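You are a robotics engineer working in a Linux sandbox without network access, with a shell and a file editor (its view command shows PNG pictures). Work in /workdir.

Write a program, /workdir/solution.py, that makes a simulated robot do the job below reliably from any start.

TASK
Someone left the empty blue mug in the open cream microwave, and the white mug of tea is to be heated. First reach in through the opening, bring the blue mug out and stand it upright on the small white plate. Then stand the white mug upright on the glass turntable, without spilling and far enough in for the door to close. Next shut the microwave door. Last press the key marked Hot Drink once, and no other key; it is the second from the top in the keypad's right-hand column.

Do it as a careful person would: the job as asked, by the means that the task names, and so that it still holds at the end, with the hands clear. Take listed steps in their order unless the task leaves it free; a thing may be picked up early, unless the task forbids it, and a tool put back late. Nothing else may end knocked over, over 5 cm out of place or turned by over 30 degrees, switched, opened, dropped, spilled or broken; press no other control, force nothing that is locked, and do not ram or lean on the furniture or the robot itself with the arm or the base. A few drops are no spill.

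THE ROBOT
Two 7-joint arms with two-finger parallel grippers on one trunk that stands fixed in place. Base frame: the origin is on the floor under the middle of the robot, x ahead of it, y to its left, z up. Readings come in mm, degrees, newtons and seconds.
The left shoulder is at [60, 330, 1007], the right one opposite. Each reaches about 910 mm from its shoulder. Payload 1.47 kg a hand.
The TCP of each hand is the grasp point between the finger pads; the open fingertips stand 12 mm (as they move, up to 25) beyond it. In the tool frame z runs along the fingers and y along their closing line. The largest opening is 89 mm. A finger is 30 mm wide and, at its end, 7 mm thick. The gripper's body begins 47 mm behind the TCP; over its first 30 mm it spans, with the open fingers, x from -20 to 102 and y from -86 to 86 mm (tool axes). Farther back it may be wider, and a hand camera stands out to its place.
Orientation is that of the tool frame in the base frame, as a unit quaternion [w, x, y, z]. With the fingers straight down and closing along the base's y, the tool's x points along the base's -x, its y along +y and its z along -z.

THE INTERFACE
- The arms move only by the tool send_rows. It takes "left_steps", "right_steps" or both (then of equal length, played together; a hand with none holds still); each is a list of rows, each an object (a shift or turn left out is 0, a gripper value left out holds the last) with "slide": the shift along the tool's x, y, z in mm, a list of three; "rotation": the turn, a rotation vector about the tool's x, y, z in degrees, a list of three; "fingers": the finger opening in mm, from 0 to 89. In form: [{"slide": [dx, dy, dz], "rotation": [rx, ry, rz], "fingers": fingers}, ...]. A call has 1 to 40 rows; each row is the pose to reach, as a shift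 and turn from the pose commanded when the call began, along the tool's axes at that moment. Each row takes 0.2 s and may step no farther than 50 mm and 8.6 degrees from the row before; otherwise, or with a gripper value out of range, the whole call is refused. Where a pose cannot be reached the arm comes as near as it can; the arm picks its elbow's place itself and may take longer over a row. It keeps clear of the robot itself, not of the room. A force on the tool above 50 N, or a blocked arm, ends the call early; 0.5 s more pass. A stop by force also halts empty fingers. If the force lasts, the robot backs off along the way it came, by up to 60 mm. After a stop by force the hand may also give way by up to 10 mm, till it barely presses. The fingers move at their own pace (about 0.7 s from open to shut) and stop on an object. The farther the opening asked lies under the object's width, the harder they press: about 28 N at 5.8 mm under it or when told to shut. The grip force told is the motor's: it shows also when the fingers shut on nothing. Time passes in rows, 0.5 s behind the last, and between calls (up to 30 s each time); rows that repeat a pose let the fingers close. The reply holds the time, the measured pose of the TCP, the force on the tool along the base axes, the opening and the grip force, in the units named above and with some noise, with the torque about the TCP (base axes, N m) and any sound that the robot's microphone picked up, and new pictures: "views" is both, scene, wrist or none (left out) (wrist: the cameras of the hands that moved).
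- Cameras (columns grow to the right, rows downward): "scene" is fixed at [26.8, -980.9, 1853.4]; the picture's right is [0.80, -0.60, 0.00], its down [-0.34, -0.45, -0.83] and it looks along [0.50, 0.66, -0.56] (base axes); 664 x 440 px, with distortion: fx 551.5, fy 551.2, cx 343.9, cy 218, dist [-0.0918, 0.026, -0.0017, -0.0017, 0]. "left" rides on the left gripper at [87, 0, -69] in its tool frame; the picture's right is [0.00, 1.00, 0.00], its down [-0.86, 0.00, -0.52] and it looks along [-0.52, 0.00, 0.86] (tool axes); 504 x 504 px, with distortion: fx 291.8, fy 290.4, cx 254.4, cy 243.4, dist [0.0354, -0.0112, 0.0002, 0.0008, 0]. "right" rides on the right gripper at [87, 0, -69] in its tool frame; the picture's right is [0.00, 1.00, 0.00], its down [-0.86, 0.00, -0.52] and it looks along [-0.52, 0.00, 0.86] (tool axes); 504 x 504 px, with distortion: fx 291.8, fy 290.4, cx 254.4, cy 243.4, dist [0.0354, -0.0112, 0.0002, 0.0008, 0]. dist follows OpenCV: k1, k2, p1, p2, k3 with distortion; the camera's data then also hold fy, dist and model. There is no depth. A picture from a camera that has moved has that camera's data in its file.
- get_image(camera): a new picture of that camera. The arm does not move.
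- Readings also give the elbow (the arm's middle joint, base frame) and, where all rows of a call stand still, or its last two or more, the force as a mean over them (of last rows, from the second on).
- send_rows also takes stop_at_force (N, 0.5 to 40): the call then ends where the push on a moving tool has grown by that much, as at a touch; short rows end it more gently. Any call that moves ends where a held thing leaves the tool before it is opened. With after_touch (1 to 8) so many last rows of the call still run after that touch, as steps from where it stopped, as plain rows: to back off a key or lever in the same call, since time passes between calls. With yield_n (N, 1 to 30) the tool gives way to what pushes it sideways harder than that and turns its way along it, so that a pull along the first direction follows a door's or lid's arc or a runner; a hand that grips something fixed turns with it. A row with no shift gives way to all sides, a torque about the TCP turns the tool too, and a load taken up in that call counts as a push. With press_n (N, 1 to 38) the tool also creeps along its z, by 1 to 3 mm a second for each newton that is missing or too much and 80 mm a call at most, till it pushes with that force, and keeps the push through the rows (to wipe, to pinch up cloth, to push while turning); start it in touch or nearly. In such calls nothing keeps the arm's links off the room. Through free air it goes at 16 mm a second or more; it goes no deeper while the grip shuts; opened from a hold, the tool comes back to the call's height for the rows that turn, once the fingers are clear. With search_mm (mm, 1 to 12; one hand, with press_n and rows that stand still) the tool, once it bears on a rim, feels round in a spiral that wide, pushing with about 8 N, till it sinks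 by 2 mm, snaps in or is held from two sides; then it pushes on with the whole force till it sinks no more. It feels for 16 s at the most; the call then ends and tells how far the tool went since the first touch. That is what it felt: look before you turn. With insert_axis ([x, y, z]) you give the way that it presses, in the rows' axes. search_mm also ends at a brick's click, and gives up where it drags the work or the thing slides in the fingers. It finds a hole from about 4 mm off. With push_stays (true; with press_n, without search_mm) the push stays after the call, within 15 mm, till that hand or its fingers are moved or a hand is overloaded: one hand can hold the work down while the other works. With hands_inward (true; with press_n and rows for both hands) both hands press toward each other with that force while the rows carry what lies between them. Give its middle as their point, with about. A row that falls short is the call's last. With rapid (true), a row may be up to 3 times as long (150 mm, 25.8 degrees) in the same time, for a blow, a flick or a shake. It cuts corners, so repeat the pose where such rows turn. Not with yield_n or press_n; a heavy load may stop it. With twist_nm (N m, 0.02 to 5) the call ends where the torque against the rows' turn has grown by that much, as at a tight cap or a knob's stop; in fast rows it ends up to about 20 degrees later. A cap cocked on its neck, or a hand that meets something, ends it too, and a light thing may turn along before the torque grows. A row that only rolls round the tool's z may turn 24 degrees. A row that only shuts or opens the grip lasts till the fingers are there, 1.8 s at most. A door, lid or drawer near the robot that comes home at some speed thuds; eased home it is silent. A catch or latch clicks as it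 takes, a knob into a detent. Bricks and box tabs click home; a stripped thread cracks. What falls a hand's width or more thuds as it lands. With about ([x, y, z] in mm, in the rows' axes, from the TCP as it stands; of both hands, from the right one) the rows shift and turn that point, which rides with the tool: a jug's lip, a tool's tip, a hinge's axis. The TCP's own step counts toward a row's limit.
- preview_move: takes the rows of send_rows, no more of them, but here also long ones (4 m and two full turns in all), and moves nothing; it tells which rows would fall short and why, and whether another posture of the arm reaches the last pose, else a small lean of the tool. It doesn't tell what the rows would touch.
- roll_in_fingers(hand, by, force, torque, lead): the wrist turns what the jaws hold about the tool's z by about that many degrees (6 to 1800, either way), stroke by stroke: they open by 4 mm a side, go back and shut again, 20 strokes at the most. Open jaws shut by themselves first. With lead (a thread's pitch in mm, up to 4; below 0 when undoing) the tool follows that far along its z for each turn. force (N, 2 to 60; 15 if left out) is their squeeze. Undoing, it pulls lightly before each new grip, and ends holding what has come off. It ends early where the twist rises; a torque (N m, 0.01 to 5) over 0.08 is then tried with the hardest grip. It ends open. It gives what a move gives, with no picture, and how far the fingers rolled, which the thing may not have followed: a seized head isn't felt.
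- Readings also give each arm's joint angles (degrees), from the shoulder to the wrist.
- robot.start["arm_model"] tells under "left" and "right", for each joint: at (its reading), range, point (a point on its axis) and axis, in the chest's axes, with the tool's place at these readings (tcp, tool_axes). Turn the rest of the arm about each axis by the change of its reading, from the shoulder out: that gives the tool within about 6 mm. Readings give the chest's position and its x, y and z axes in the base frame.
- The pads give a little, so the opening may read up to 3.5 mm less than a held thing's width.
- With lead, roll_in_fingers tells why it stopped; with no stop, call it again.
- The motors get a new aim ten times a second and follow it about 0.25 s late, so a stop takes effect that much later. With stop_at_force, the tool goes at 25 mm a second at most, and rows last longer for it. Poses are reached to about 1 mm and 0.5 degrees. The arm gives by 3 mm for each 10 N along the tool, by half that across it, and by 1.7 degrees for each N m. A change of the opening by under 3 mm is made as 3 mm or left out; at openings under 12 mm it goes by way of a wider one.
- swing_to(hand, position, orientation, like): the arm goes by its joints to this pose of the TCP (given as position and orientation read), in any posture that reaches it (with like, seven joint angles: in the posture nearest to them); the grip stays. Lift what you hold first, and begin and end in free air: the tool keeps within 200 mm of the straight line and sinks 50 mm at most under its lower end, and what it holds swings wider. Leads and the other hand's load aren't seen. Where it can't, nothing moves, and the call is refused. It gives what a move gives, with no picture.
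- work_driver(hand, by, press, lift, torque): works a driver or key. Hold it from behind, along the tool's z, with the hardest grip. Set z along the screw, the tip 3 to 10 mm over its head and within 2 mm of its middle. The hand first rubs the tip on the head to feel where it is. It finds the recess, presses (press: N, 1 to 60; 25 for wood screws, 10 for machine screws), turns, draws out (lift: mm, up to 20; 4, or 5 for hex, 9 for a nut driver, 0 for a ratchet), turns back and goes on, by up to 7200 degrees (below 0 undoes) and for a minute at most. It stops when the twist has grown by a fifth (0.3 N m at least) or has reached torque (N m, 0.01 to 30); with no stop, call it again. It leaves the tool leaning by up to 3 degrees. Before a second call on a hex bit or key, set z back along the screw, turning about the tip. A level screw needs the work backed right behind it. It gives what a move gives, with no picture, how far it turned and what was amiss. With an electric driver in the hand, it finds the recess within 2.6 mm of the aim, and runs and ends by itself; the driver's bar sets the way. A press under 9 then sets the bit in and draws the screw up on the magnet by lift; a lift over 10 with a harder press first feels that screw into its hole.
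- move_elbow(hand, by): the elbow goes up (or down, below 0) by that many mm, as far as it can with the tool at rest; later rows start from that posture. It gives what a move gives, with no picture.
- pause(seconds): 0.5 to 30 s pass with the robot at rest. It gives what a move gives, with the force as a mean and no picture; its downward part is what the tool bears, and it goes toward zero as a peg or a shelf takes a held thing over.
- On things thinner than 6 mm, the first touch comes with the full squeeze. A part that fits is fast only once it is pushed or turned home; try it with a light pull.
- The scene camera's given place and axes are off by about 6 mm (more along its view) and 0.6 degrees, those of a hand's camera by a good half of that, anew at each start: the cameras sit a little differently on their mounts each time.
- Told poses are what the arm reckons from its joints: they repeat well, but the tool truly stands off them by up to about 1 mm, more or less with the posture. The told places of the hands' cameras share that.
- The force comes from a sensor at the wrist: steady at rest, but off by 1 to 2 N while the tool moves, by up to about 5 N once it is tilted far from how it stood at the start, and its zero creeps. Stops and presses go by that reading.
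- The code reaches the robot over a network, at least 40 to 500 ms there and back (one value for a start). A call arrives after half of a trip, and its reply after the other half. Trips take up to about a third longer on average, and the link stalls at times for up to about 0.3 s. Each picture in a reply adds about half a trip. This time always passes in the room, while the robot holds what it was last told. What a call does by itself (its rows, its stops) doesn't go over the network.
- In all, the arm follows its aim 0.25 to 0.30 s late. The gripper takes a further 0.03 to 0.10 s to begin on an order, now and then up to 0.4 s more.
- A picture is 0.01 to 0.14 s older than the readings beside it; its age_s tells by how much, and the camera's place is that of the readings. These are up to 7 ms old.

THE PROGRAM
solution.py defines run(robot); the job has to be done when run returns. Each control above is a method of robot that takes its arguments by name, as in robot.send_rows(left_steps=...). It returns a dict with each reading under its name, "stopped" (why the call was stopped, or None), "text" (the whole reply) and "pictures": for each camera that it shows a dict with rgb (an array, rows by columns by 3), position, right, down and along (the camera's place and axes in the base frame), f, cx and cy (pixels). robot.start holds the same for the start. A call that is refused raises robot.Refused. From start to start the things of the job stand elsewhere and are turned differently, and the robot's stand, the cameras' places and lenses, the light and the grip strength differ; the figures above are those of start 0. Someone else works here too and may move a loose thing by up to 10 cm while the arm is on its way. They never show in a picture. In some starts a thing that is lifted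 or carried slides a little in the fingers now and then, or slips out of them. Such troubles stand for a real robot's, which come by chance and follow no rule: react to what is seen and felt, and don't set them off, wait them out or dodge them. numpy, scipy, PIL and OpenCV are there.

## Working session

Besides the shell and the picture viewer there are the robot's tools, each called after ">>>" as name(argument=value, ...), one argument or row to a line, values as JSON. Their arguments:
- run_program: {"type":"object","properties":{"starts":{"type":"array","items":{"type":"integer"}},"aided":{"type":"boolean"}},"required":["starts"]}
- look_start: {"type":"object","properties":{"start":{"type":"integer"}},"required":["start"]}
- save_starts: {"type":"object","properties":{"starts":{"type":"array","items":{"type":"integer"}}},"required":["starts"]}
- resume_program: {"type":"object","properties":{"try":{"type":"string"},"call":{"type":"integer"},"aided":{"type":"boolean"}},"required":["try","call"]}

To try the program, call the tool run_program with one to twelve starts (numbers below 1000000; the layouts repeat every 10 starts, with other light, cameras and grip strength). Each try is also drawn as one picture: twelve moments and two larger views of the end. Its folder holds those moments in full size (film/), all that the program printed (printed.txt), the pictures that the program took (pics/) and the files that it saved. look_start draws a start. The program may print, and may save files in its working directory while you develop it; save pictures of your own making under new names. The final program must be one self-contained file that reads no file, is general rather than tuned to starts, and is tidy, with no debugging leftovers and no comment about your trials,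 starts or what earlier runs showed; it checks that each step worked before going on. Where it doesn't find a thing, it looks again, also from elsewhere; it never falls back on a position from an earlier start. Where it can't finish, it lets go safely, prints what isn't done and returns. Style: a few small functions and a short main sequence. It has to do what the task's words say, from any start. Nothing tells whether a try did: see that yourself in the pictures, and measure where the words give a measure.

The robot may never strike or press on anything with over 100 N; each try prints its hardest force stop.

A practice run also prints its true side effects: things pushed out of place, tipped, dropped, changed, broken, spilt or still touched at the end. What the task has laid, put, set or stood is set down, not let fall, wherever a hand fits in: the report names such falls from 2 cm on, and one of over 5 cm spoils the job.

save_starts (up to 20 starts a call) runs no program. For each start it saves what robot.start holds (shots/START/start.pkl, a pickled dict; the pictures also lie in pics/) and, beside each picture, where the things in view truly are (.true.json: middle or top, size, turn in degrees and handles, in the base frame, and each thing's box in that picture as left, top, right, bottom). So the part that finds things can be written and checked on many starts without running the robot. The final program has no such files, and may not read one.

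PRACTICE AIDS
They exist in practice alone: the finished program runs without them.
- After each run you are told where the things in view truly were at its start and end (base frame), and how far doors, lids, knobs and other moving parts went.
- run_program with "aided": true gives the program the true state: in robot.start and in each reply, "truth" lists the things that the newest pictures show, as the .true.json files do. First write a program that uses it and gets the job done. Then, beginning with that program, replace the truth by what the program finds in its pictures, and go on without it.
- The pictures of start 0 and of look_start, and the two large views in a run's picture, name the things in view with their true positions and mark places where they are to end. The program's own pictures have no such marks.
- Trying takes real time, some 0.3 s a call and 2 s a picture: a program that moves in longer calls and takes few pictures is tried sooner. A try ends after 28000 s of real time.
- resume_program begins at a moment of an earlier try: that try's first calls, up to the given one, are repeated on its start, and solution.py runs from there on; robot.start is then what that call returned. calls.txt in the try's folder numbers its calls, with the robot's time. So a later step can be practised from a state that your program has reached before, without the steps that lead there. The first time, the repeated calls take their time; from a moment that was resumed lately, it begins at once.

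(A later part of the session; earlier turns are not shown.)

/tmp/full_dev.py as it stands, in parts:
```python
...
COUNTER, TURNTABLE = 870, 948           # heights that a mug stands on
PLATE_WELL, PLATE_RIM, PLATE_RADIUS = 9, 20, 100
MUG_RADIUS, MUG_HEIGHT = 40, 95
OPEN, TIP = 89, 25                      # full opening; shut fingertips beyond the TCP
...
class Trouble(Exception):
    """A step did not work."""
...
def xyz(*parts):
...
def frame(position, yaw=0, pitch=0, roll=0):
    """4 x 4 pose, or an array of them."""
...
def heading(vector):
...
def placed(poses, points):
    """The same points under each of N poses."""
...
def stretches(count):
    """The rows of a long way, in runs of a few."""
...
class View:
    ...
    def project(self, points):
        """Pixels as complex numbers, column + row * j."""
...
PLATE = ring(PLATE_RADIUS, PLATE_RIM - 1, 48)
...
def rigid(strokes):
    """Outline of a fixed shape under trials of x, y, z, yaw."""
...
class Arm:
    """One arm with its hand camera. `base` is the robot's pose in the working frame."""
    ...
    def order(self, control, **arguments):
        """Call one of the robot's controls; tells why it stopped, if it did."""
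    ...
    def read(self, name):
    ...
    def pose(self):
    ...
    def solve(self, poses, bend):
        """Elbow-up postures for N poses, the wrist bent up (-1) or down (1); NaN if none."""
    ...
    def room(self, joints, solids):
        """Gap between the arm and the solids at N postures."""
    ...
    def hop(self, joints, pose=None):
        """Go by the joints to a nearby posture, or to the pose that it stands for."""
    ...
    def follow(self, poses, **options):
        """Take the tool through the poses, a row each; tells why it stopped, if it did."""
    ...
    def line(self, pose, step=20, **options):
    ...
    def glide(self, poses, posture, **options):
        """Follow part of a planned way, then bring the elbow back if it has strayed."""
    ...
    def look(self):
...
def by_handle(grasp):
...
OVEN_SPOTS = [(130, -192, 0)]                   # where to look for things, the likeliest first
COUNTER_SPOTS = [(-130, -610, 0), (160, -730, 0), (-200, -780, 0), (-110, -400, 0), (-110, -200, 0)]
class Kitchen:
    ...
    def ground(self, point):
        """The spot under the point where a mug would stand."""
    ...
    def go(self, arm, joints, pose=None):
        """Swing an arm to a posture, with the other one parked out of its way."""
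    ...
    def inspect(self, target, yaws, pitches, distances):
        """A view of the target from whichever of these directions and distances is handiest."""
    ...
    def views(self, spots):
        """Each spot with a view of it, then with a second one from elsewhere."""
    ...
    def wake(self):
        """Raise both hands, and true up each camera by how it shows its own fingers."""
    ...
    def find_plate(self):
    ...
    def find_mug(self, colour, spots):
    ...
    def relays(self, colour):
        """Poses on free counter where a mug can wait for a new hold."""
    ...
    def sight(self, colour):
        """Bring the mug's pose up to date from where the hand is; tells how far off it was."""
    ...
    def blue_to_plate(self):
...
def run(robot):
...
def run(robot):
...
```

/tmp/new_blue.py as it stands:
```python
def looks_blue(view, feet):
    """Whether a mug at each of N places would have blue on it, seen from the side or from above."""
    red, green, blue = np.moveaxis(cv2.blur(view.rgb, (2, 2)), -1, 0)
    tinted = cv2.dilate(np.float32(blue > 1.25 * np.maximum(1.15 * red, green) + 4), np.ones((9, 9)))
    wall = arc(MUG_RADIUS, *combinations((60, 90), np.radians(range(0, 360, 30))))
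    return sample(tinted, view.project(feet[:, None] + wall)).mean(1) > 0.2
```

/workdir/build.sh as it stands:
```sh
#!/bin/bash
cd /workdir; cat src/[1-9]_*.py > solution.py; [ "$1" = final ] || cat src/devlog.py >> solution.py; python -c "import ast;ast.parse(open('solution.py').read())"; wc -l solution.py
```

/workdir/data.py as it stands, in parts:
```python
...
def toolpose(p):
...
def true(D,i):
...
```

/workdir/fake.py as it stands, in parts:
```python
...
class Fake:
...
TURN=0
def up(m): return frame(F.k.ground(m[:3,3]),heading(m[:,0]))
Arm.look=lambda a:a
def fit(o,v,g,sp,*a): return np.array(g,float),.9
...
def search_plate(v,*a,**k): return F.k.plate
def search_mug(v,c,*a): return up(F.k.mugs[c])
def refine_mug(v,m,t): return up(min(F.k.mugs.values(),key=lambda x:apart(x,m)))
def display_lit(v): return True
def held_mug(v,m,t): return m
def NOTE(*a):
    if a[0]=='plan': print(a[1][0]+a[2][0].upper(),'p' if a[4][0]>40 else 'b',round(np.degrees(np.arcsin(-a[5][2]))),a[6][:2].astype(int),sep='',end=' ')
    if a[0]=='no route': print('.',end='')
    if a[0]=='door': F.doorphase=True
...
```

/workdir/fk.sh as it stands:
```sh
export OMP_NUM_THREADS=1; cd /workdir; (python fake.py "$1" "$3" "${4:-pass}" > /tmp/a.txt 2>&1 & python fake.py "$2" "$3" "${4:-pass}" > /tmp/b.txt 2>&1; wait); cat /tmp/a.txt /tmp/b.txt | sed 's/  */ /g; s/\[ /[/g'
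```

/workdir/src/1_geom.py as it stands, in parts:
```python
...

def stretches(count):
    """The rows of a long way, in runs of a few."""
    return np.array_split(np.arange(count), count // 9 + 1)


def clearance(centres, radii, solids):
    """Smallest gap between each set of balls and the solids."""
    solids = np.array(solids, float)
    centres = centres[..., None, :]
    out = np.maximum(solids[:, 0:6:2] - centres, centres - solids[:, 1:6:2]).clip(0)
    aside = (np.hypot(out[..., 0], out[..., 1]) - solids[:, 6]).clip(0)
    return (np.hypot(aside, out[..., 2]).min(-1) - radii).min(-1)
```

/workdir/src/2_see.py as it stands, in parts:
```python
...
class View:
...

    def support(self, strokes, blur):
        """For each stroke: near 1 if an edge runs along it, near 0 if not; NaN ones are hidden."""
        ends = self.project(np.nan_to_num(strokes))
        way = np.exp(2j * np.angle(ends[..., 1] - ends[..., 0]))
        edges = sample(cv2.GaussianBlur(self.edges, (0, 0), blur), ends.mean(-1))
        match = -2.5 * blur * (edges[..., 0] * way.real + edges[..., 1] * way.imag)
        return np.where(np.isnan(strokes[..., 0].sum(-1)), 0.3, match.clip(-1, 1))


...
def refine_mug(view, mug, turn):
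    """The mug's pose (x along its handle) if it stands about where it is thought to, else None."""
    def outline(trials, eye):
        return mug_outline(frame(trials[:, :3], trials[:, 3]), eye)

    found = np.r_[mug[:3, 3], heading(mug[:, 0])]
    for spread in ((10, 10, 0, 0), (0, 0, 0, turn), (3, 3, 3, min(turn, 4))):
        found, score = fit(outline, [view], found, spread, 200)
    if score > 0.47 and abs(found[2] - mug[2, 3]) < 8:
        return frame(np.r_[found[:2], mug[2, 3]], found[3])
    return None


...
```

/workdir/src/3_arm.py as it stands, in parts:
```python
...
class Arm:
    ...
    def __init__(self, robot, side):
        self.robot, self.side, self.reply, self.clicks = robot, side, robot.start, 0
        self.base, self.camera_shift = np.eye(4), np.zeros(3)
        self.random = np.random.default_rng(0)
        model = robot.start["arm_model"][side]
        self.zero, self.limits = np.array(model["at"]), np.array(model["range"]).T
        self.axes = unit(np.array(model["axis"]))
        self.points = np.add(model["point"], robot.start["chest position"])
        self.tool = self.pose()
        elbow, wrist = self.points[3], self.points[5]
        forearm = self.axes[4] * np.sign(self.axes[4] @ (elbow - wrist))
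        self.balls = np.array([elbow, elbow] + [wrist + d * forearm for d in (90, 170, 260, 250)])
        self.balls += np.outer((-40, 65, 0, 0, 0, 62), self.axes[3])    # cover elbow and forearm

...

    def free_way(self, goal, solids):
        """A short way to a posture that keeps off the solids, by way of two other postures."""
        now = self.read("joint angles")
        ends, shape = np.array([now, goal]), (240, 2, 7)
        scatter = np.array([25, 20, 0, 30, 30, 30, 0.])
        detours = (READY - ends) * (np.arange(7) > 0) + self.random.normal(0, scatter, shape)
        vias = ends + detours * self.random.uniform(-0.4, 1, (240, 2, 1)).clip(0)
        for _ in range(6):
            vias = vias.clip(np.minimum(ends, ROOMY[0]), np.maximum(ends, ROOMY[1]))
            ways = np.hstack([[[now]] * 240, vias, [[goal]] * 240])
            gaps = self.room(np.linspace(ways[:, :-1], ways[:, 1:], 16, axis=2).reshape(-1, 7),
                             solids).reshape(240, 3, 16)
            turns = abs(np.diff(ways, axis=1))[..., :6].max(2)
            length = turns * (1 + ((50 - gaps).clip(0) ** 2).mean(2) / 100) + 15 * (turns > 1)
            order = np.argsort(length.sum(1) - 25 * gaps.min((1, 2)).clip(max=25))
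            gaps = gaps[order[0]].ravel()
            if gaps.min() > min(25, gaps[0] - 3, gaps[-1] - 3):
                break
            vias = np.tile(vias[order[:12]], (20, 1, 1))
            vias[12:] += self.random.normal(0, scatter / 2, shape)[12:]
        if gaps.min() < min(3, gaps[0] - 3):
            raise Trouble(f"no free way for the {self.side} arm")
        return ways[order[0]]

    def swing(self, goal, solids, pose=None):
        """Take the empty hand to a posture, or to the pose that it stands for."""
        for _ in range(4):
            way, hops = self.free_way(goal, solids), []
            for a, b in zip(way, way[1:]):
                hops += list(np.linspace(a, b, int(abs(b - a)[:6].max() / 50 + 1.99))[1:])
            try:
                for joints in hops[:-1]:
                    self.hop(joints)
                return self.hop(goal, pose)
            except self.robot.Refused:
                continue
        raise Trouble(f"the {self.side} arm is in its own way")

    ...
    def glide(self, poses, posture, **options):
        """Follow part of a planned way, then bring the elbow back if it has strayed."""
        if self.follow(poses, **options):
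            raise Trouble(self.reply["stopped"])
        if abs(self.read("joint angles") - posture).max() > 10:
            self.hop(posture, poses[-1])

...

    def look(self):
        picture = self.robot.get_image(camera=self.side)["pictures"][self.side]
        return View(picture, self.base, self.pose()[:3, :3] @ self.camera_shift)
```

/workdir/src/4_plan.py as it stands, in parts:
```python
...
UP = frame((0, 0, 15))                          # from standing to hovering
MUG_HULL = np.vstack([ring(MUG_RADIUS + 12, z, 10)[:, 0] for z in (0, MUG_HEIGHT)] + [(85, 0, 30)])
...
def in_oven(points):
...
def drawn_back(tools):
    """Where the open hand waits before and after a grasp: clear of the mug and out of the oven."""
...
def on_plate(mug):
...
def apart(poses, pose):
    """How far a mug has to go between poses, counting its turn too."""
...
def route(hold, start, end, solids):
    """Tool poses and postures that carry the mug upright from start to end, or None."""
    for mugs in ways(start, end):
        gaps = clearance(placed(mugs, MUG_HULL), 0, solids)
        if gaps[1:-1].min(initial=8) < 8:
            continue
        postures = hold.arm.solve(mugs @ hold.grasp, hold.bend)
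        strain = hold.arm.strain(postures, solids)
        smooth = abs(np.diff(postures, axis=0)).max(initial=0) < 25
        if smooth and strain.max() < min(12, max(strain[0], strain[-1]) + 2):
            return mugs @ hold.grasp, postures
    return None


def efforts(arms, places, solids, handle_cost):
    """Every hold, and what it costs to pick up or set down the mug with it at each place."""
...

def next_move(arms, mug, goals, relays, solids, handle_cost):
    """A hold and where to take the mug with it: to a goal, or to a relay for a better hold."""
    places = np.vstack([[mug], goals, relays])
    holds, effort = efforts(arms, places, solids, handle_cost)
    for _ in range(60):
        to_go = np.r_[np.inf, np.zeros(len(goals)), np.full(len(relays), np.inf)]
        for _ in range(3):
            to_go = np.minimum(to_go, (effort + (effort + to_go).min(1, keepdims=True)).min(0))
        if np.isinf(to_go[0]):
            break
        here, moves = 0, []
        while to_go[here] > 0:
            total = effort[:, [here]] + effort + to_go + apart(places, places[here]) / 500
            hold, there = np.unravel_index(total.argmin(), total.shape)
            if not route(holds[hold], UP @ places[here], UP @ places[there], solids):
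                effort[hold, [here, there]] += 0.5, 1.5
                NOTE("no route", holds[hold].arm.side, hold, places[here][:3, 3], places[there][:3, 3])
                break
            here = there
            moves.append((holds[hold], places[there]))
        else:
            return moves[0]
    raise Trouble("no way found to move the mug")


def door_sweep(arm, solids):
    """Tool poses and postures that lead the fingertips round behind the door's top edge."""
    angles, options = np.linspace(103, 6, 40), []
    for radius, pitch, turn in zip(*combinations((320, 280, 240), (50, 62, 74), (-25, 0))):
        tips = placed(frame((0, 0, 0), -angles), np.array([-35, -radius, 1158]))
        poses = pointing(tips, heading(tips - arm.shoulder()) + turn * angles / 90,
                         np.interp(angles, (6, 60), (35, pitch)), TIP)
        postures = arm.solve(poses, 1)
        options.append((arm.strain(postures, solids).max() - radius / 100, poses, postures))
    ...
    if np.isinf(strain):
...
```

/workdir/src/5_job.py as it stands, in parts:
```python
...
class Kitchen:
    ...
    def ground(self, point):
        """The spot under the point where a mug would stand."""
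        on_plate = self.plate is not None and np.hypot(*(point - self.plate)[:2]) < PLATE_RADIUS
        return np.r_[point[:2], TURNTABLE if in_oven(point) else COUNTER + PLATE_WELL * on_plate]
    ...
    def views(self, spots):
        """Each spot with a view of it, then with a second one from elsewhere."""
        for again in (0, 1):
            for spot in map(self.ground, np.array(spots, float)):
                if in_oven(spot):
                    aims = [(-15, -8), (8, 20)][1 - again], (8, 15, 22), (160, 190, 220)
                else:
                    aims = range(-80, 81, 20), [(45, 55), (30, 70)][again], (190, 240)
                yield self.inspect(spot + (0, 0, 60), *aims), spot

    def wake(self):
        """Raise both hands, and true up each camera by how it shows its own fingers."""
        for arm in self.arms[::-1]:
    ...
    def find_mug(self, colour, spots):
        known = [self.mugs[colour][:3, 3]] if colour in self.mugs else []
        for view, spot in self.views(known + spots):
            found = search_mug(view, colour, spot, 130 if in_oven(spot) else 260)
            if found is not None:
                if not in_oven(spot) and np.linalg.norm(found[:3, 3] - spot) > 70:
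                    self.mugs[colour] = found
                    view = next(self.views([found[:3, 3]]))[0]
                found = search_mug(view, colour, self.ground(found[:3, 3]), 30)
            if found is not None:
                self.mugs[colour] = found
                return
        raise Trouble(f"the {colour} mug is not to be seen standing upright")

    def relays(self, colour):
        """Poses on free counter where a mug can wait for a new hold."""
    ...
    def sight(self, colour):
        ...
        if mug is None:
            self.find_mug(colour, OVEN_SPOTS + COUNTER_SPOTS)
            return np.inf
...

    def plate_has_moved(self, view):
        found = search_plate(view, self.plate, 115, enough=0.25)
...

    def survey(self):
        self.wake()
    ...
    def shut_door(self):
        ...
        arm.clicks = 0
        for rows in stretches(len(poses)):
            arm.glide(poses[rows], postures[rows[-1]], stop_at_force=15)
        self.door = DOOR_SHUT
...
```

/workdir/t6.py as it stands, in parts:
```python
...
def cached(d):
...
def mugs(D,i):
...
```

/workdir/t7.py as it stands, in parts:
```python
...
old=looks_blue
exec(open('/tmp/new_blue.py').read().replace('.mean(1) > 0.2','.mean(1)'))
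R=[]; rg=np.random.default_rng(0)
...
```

```bash
cd /workdir && cp -r src /tmp/src_bak1 && python - <<'EOF'
def sub(f,a,b,end=None):
    s=open(f).read(); i=s.index(a); j=s.index(end,i) if end else i+len(a)
    open(f,'w').write(s[:i]+b+s[j:])
G,S,A,P,J=['src/%s.py'%n for n in('1_geom','2_see','3_arm','4_plan','5_job')]
sub(G,'def stretches','''def stretches(poses, postures):
    """A long way in runs of a few poses, each with the posture that it ends in."""
    runs = np.array_split(np.arange(len(poses)), len(poses) // 9 + 1)
    return [(poses[run], postures[run[-1]]) for run in runs]


''','def clearance')
sub(S,'def looks_blue',open('/tmp/new_blue.py').read().replace('> 0.2','> 0.1'),'def refine_mug')
sub(S,'score > 0.47','score > 0.39')
sub(S,'    def support(','''    def ignore(self, points):
        """Wipe out the edges of a thing that these points enclose."""
        pixels = self.project(points)
        corners = np.int32(xyz(pixels.real, pixels.imag).clip(-3000, 3000))
        cv2.fillConvexPoly(self.edges, cv2.convexHull(corners), 0)

    def support(''')
sub(A,'''                hops += list''','''                stride = 20 if self.room(np.linspace(a, b, 16), solids).min() < 100 else 50
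                hops += list(np.linspace(a, b, int(abs(b - a)[:6].max() / stride + 1.99))[1:])
            try:
                for joints in hops[:-1]:
                    self.hop(joints)
                self.hop(goal, pose)
                return self.settle(goal)
''','            except self.robot.Refused')
sub(A,'    def free_way','''    def settle(self, joints):
        """Bring the elbow back if it has strayed from the planned posture."""
        if abs(self.read("joint angles") - joints).max() > 10:
            self.hop(joints, self.pose())

    def free_way''')
sub(A,'''        """Follow part of a planned''','''        """Follow a stretch of a planned way."""
        self.trail += list(poses)
        if self.follow(poses, **options):
            raise Trouble(self.reply["stopped"])
        self.settle(posture)

    def retrace(self):
        """Go back along the stretches followed since the last grip."""
        if self.trail:
            trail = np.array(self.trail)
            self.follow(trail[apart(trail, self.pose()).argmin()::-1], stop_at_force=15)

    def grip(self, opening):
        self.trail = []
        self.order(self.robot.send_rows, **{self.side + "_steps": [{"fingers": opening}]})
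        return self.read("gripper_width")

    def holding(self):
        return 8 < self.read("gripper_width") < 85

''','    def look(self)')
sub(A,'self.random = np.random.default_rng(0)','self.random, self.trail = np.random.default_rng(0), []')
sub(P,'"""Tool poses and postures that carry','"""Stretches that carry')
sub(P,'return mugs @ hold.grasp, postures','return stretches(mugs @ hold.grasp, postures)')
sub(P,'def next_move','''def next_move(arms, mug, goals, relays, solids, handle_cost):
    """A hold, its skew, and where to take the mug: to a goal, or to a relay for a better hold.

    Fingers that close on the handle turn the mug square, so they may come at it a little askew.
    """
    skews = np.array([0, -10, 10, -20, 20])
    places = np.vstack([mug @ frame((0, 0, 0), skews), goals, relays])
    holds, effort = efforts(arms, places, solids, handle_cost)
    effort[:, :len(skews)] += handle_cost * abs(skews)
    for _ in range(60):
        to_go = np.repeat([np.inf, 0, np.inf], [len(skews), len(goals), len(relays)])
        for _ in range(3):
            to_go = np.minimum(to_go, (effort + (effort + to_go).min(1, keepdims=True)).min(0))
        here = first = to_go[:len(skews)].argmin()
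        if np.isinf(to_go[first]):
            break
        moves = []
        while to_go[here] > 0:
            total = effort[:, [here]] + effort + to_go + apart(places, places[here]) / 500
            hold, there = np.unravel_index(total.argmin(), total.shape)
            if not route(holds[hold], UP @ places[here], UP @ places[there], solids):
                effort[hold, [here, there]] += 0.5, 1.5
                NOTE("no route", holds[hold].arm.side, hold, places[here][:3, 3], places[there][:3, 3])
                break
            here = there
            moves.append((holds[hold], skews[first], places[there]))
        else:
            return moves[0]
    raise Trouble("no way found to move the mug")


''','def door_sweep')
sub(J,'''        on_plate = self.plate is not None''','''        if in_oven(point) and point[0] > 20:
            return np.r_[point[:2], TURNTABLE]
        dished = self.plate is not None and np.hypot(*(point - self.plate)[:2]) < PLATE_RADIUS
        return np.r_[point[:2], COUNTER + PLATE_WELL * dished]

''','    def go(')
sub(J,'''        for again in (0, 1):''','''        for spot in map(self.ground, np.array(spots, float)):
            if in_oven(spot):
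                aims = [(yaws, (8, 15, 22), (160, 190, 220)) for yaws in ((8, 20), (-15, -8))]
            else:
                aims = [(range(-80, 81, 20), pitches, (190, 240)) for pitches in ((35, 45), (25, 60))]
            for aim in aims:
                yield self.inspect(spot + (0, 0, 60), *aim), spot

''','    def wake(')
sub(J,'''        known = [self.mugs[colour]''','''        known = [self.mugs[colour][:3, 3]] if colour in self.mugs else []
        others = [mug[:3, 3] for name, mug in self.mugs.items() if name != colour]
        for view, spot in self.views(known + spots):
            found = search_mug(view, colour, spot, 130 if in_oven(spot) else 260)
            if found is None or any(np.linalg.norm(found[:3, 3] - other) < 50 for other in others):
                continue
            if not in_oven(spot) and np.linalg.norm(found[:3, 3] - spot) > 70:
                self.mugs[colour] = found
                view = next(self.views([found[:3, 3]]))[0]
            found = search_mug(view, colour, self.ground(found[:3, 3]), 30)
            if found is not None:
                self.mugs[colour] = found
                return
''','        raise Trouble(f"the {colour} mug is not to be seen')
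sub(J,'self.find_mug(colour, OVEN_SPOTS + COUNTER_SPOTS)','self.find_mug(colour, COUNTER_SPOTS + OVEN_SPOTS)')
sub(J,'    def plate_has_moved','''    def held(self):
        """Where the mug in the hand is thought to be."""
        return self.arm.pose() @ np.linalg.inv(self.hold.grasp)

    def slip(self, view):
        """See how the mug hangs and correct the hold if it has slid; tells by how much."""
        tool, expected = self.arm.pose(), self.held()
        mug = held_mug(view, expected, tool)
        lean = np.arccos(min(1, mug[2, 2]))
        mug = frame(mug[:3, 3] - (0, 0, MUG_RADIUS * lean), heading(mug[:, 0]))
        slip = np.linalg.norm((mug - expected)[:3, 3] * (0.4, 0.4, 1))
        NOTE("hang", (mug - expected)[:3, 3], round(np.degrees(lean), 1))
        if slip < 6.5:
            return 0
        self.hold = self.hold._replace(grasp=np.linalg.inv(mug) @ tool)
        return slip

    def plate_has_moved(self, view):
        view.ignore(placed(self.held()[None], MUG_HULL * (0.85, 0.85, 1))[0])
        found = search_plate(view, self.plate, 115, enough=0.22)
        if found is None or np.linalg.norm(found - self.plate) < 12:
            return False
        self.plate = found
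        return True

    def pick(self, grasp):
        arm = self.arm
        arm.line(drawn_back(grasp))
        if arm.line(grasp, 10, stop_at_force=6):
            raise Trouble("the hand met something on its way to the mug")
        width = arm.grip(0)
        if not (10 < width < 15.5 or 72 < width < 83):
            raise Trouble("the fingers did not close squarely on the mug")
        if arm.line(UP @ grasp, 5, stop_at_force=12) or self.slip(arm.look()) > 10:
            raise Trouble("the mug did not come up with the hand")

    def way_to(self, colour, places):
        """A way for the held mug to the nearest of the places that it can get to, or None."""
        mug, solids = self.held(), self.solids(colour)
        nearest = sorted(places, key=lambda place: apart(place, mug))[:60]
        return next(filter(None, (route(self.hold, mug, UP @ end, solids) for end in nearest)), None)

    def carry(self, colour, place):
        """Take the held mug over the place, or over free counter if it needs a new hold."""
        way, slid = self.way_to(colour, [place]), 0
        while way:
            poses, posture = way.pop(0)
            tight = in_oven((poses @ np.linalg.inv(self.hold.grasp))[..., 3])
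            self.arm.glide(poses, posture, **({"stop_at_force": 10} if tight.any() else {}))
            view = self.arm.look()
            slip = self.slip(view)
            slid += slip
            if slip and way and not (tight[-1] and in_oven(place[:, 3])):
                way = self.way_to(colour, [place] if slid < 20 else self.relays(colour)) or way
            elif not way and on_plate(place) and slid < 20 and self.plate_has_moved(view):
                place = frame(self.plate, heading(place[:, 0]))
                way = self.way_to(colour, [place]) or self.way_to(colour, self.relays(colour))
        if way is None:
            raise Trouble("no way on with the mug")

    def put_down(self, colour):
        """Lower what the hand holds until it stands, let go and draw back."""
        arm, mug = self.arm, self.held()
        if arm.holding():
            below = frame((0, 0, COUNTER - mug[2, 3] - 50)) @ arm.pose()
            arm.line(below, 3, stop_at_force=5)
        if arm.trail:
            self.mugs[colour] = frame(self.ground(mug[:3, 3]), heading(mug[:, 0]))
        arm.grip(OPEN)
        arm.line(drawn_back(arm.pose()), 15)

    def bring(self, colour, goals, handle_cost):
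        """Move a mug, in as many holds as it takes, until it is seen standing at its goal."""
        for _ in range(12):
            mug = self.mugs[colour]
            if np.linalg.norm((goals() - mug)[:, :3, 3], axis=1).min() < 18:
                return
            self.hold, skew, place = next_move(self.arms, mug, goals(), self.relays(colour),
                                               self.solids(colour), handle_cost)
            arm, bend, grasp = self.hold
            NOTE("plan", colour, arm.side, bend, skew, grasp[:3, 3], grasp[:3, 2], place[:3, 3], heading(place[:, 0]))
            grasp = frame((0, 0, 0), skew) @ grasp
            waiting = drawn_back(mug @ grasp)
            self.go(arm, arm.solve(waiting[None], bend)[0], waiting)
            if self.sight(colour) > 20:
                continue
            try:
                self.pick(self.mugs[colour] @ grasp)
                self.carry(colour, place)
            except self.troubles as trouble:
                print("Taking a new hold:", trouble)
                if arm.holding():
                    arm.retrace()
            self.put_down(colour)
            self.sight(colour)
            if on_plate(place):
                self.find_plate()
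        raise Trouble(f"the {colour} mug does not stay where it belongs")

''','    def survey')
sub(J,'''        for rows in stretches(len(poses)):
            arm.glide(poses[rows], postures[rows[-1]], stop_at_force=15)''','''        for stretch in stretches(poses, postures):
            arm.glide(*stretch, stop_at_force=15)''')
sub('fake.py',"a[4][0]>40 else 'b',round(np.degrees(np.arcsin(-a[5][2]))),a[6][:2]","a[5][0]>40 else 'b',round(np.degrees(np.arcsin(-a[6][2]))),'s%d'%a[4] if a[4] else '',a[7][:2]")
sub('fake.py','Arm.look=lambda a:a','Arm.look=lambda a:a; Arm.ignore=lambda a,p:0')
EOF
cat > ed.py <<'EOF'
def sub(f,a,b,end=None):
    s=open(f).read(); i=s.index(a); j=s.index(end,i) if end else i+len(a)
    open(f,'w').write(s[:i]+b+s[j:])
G,S,A,P,J=['src/%s.py'%n for n in('1_geom','2_see','3_arm','4_plan','5_job')]
EOF
cat > t8.py <<'EOF'
exec(open('t6.py').read()); exec(open('src/4_plan.py').read())
rg=np.random.default_rng(0)
for d,I in {'014_start21':(18,19,28,37,54,64),'014_start20':(18,19),'014_start23':(17,18),'014_start26':(18,19),'014_start28':(14,15),'012_start7':(18,19)}.items():
    D=cached('runs/'+d)
    for i in I:
        v=view(D,i); T=D['base']@toolpose(D['log'][i]); m=min((m for t,m in mugs(D,i)),key=lambda m:np.linalg.norm((m-T)[:3,3]))
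        p=[true(D,j)['plate'] for j in range(i+1) if 'plate' in true(D,j)][-1]
        v.ignore(placed(m[None], MUG_HULL * (0.85, 0.85, 1))[0])
        f,s=fit(rigid(PLATE),[v],np.r_[m[:2,3],870,0],(115,115,0,0),1400)
        X=np.c_[m[:2,3]+rg.uniform(-115,115,(8000,2)),np.full(8000,870),np.zeros(8000)]; X=X[np.linalg.norm(X[:,:2]-p[:2],axis=1)>12]
        print(d,i,(m[:2,3]-p[:2]).round(),(f[:2]-p[:2]).round(),round(s,2),'false',v.support(rigid(PLATE)(X,0),1.2).mean(1).max().round(2))
EOF
python t8.py
```

```text
014_start21 18 [-72.  51.] [-1.  0.] 0.3 false 0.16
014_start21 19 [1. 0.] [-0.  1.] 0.52 false 0.11
014_start21 28 [-77. -12.] [-1. -0.] 0.32 false 0.09
014_start21 37 [1. 2.] [-0.  1.] 0.49 false 0.09
014_start21 54 [-80. -14.] [-0.  0.] 0.44 false 0.11
014_start21 64 [-11.  -0.] [0. 1.] 0.49 false 0.11
014_start20 18 [-24.  41.] [-1.  2.] 0.49 false 0.18
014_start20 19 [7. 2.] [-1.  1.] 0.46 false 0.12
014_start23 17 [-63.  87.] [0. 1.] 0.41 false 0.18
014_start23 18 [-5.  2.] [1. 1.] 0.52 false 0.15
014_start26 18 [-37.  14.] [-1. -0.] 0.37 false 0.15
014_start26 19 [-4. -0.] [-0. -0.] 0.43 false 0.17
014_start28 14 [-29.  32.] [0. 1.] 0.4 false 0.13
014_start28 15 [5. 2.] [1. 0.] 0.41 false 0.11
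012_start7 18 [-265.  359.] [-259.  476.] 0.19 false 0.16
012_start7 19 [-265.  359.] [-259.  476.] 0.19 false 0.14
```

```bash
cd /workdir && sed -i 's/enough=0.22/enough=0.25/' src/5_job.py && ./build.sh && time bash fk.sh 01234 56789 "[0,3]" "TURN=15"
```

```text
979 solution.py
0 bLp10[-115 -490] bRb55[71 -773] wRb90[-165 -638] wLb10[125 -217] gap 12 left [70. -217. 1014.] t 264 hops 82 cpu 32
1 bLp10[-115 -570] bRb72[87 -715] wRb90[-115 -570] wLb10[125 -217] gap 12 left [71. -217. 1014.] t 284 hops 93 cpu 35
2 .bLp10[-115 -410] .bRb55[126 -755] wRb90[-115 -570] wLb10[125 -217] gap 12 left [71. -217. 1014.] t 282 hops 91 cpu 34
3 bLp10[-115 -490] bRb55[54 -726] wRb90[-115 -650] wLb10[125 -217] gap 12 left [71. -217. 1014.] t 269 hops 81 cpu 34
4 bLp10[-115 -410] bRb72[80 -703] wRb90[-118 -627] wLb10[125 -217] gap 12 left [71. -217. 1014.] t 285 hops 91 cpu 35
0 blue[104. -133.] bLp10[-115 -490] bRb55[71 -773] wRb90[-165 -638] wLb10[125 -217] gap 12 left [70. -217. 1014.] t 266 hops 82 cpu 30
1 blue[135. -224.] bLp5s-10[-115 -570] bRb72[87 -715] wRb90[-115 -570] wLb10[125 -217] gap 11 left [65. -242. 1022.] t 284 hops 93 cpu 38
2 blue[138. -136.] .bLp5[-115 -330] .bRb55[126 -755] wRb90[-115 -570] wLb10[125 -217] gap 10 left [69. -156. 1022.] t 295 hops 99 cpu 37
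3 blue[144. -159.] bLp5[-115 -490] bRb55[54 -726] wRb90[-115 -650] wLb10[125 -217] gap 10 left [73. -166. 1022.] t 275 hops 84 cpu 35
4 blue[190. -197.] bLp5[-115 -330] bRb72[80 -703] wRb90[-118 -627] wLb10[125 -217] gap 9 left [85. -212. 1022.] t 292 hops 93 cpu 40
5 bLp5[-115 -490] bRp35[185 -697] wRb72[-115 -570] wLb10[125 -192] gap 1 left [96. -195. 1004.] t 281 hops 89 cpu 35
6 bRp5[-115 -250] bRp20[267 -704] wRb55[-115 -570] wLb10[125 -217] gap 12 left [70. -217. 1014.] t 284 hops 95 cpu 35
7 bLp10[-115 -250] bRp20[155 -690] wRb72[-115 -570] wLb10[125 -192] gap 0 left [96. -195. 1004.] t 282 hops 89 cpu 35
8 .bLp15[134 -784] ...wLb10[125 -192] gap 4 left [68. -760. 940.] t 223 hops 75 cpu 22
9 bLp10[-115 -410] bRp35[260 -763] wLb90[-115 -570] wLb10[125 -217] gap 12 left [71. -217. 1014.] t 292 hops 99 cpu 39
5 blue[142. -213.] bLp5[-115 -490] bRp35[185 -697] wRb72[-115 -570] wLb10[125 -192] gap 1 left [96. -195. 1004.] t 283 hops 90 cpu 35
6 blue[125. -141.] bRp5[-115 -250] bRp20[267 -704] wRb55[-115 -570] wLb10[125 -217] gap 10 right [64. -179. 1022.] t 285 hops 94 cpu 38
7 blue[142. -204.] bLp5[-115 -250] bRp20[155 -690] wRb72[-115 -570] wLb10[125 -192] gap 0 left [96. -195. 1004.] t 286 hops 92 cpu 37
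8 blue[134. -259.] ............................................................Stopped: no way found to move the mug. Not done: stand the blue mug on the plate; stand the white mug on the turntable; shut the door; press Hot Drink; draw the hand back
gap 28 left [-166. -297. 1337.] t 35 hops 22 cpu 53
9 blue[129. -155.] bLp5[-115 -410] bRp35[260 -763] wLb90[-115 -570] wLb10[125 -217] gap 9 left [69. -194. 1022.] t 295 hops 99 cpu 46
real	6m16.458s
user	10m52.327s
sys	0m58.696s
```

```bash
cd /workdir && cat > pt.py <<'EOF'
# planner-only coverage: python pt.py layouts seeds [code]
__name__='x'; exec(open('plantest.py').read())
exec(open('fake.py').read().split('TURN=0')[0].split('\n',2)[2]); TURN=12
cnt=0
def NOTE(*a):
    global cnt; cnt+=1
if len(sys.argv)>3: exec(sys.argv[3])
def play(k):
    global cnt
    def bring(c,goals,handle_cost):
        global cnt
        for i in range(5):
            if np.linalg.norm((goals()-k.mugs[c])[:,:3,3],axis=1).min()<18: return
            cnt=0; h,s,p=next_move(k.arms,k.mugs[c],goals(),k.relays(c),k.solids(c),handle_cost)
            print('(%d)'%cnt if cnt else '',c[0],h.arm.side[0].upper(),'p' if by_handle(h.grasp) else 'b',round(np.degrees(np.arcsin(-h.grasp[2,2]))),'s%d'%s if s else '',sep='',end=' ')
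            k.mugs[c]=p
        raise Trouble('loop')
    k.bring=bring
    try: k.blue_to_plate(); (k.white_to_turntable if k.full else int)()
    except Trouble as e: print('FAIL',cnt,e,end='')
    print(flush=True)
for seed in eval(sys.argv[2]):
  for n in map(int,sys.argv[1]):
    F=Fake(n,seed); F.k.full=seed%3!=0 or not seed; print(seed,n,F.what,round(heading(F.k.mugs['white' if seed%3 else 'blue'][:,0])),end=' '); play(F.k)
EOF
export OMP_NUM_THREADS=1; nohup python pt.py 0123456789 "[1,2,4,5]" > /tmp/p1.txt 2>&1 &
cd /workdir; export OMP_NUM_THREADS=1; nohup python pt.py 0123456789 "[6,9,12,7,8]" > /tmp/p2.txt 2>&1 &
```

```text
(no output)
```

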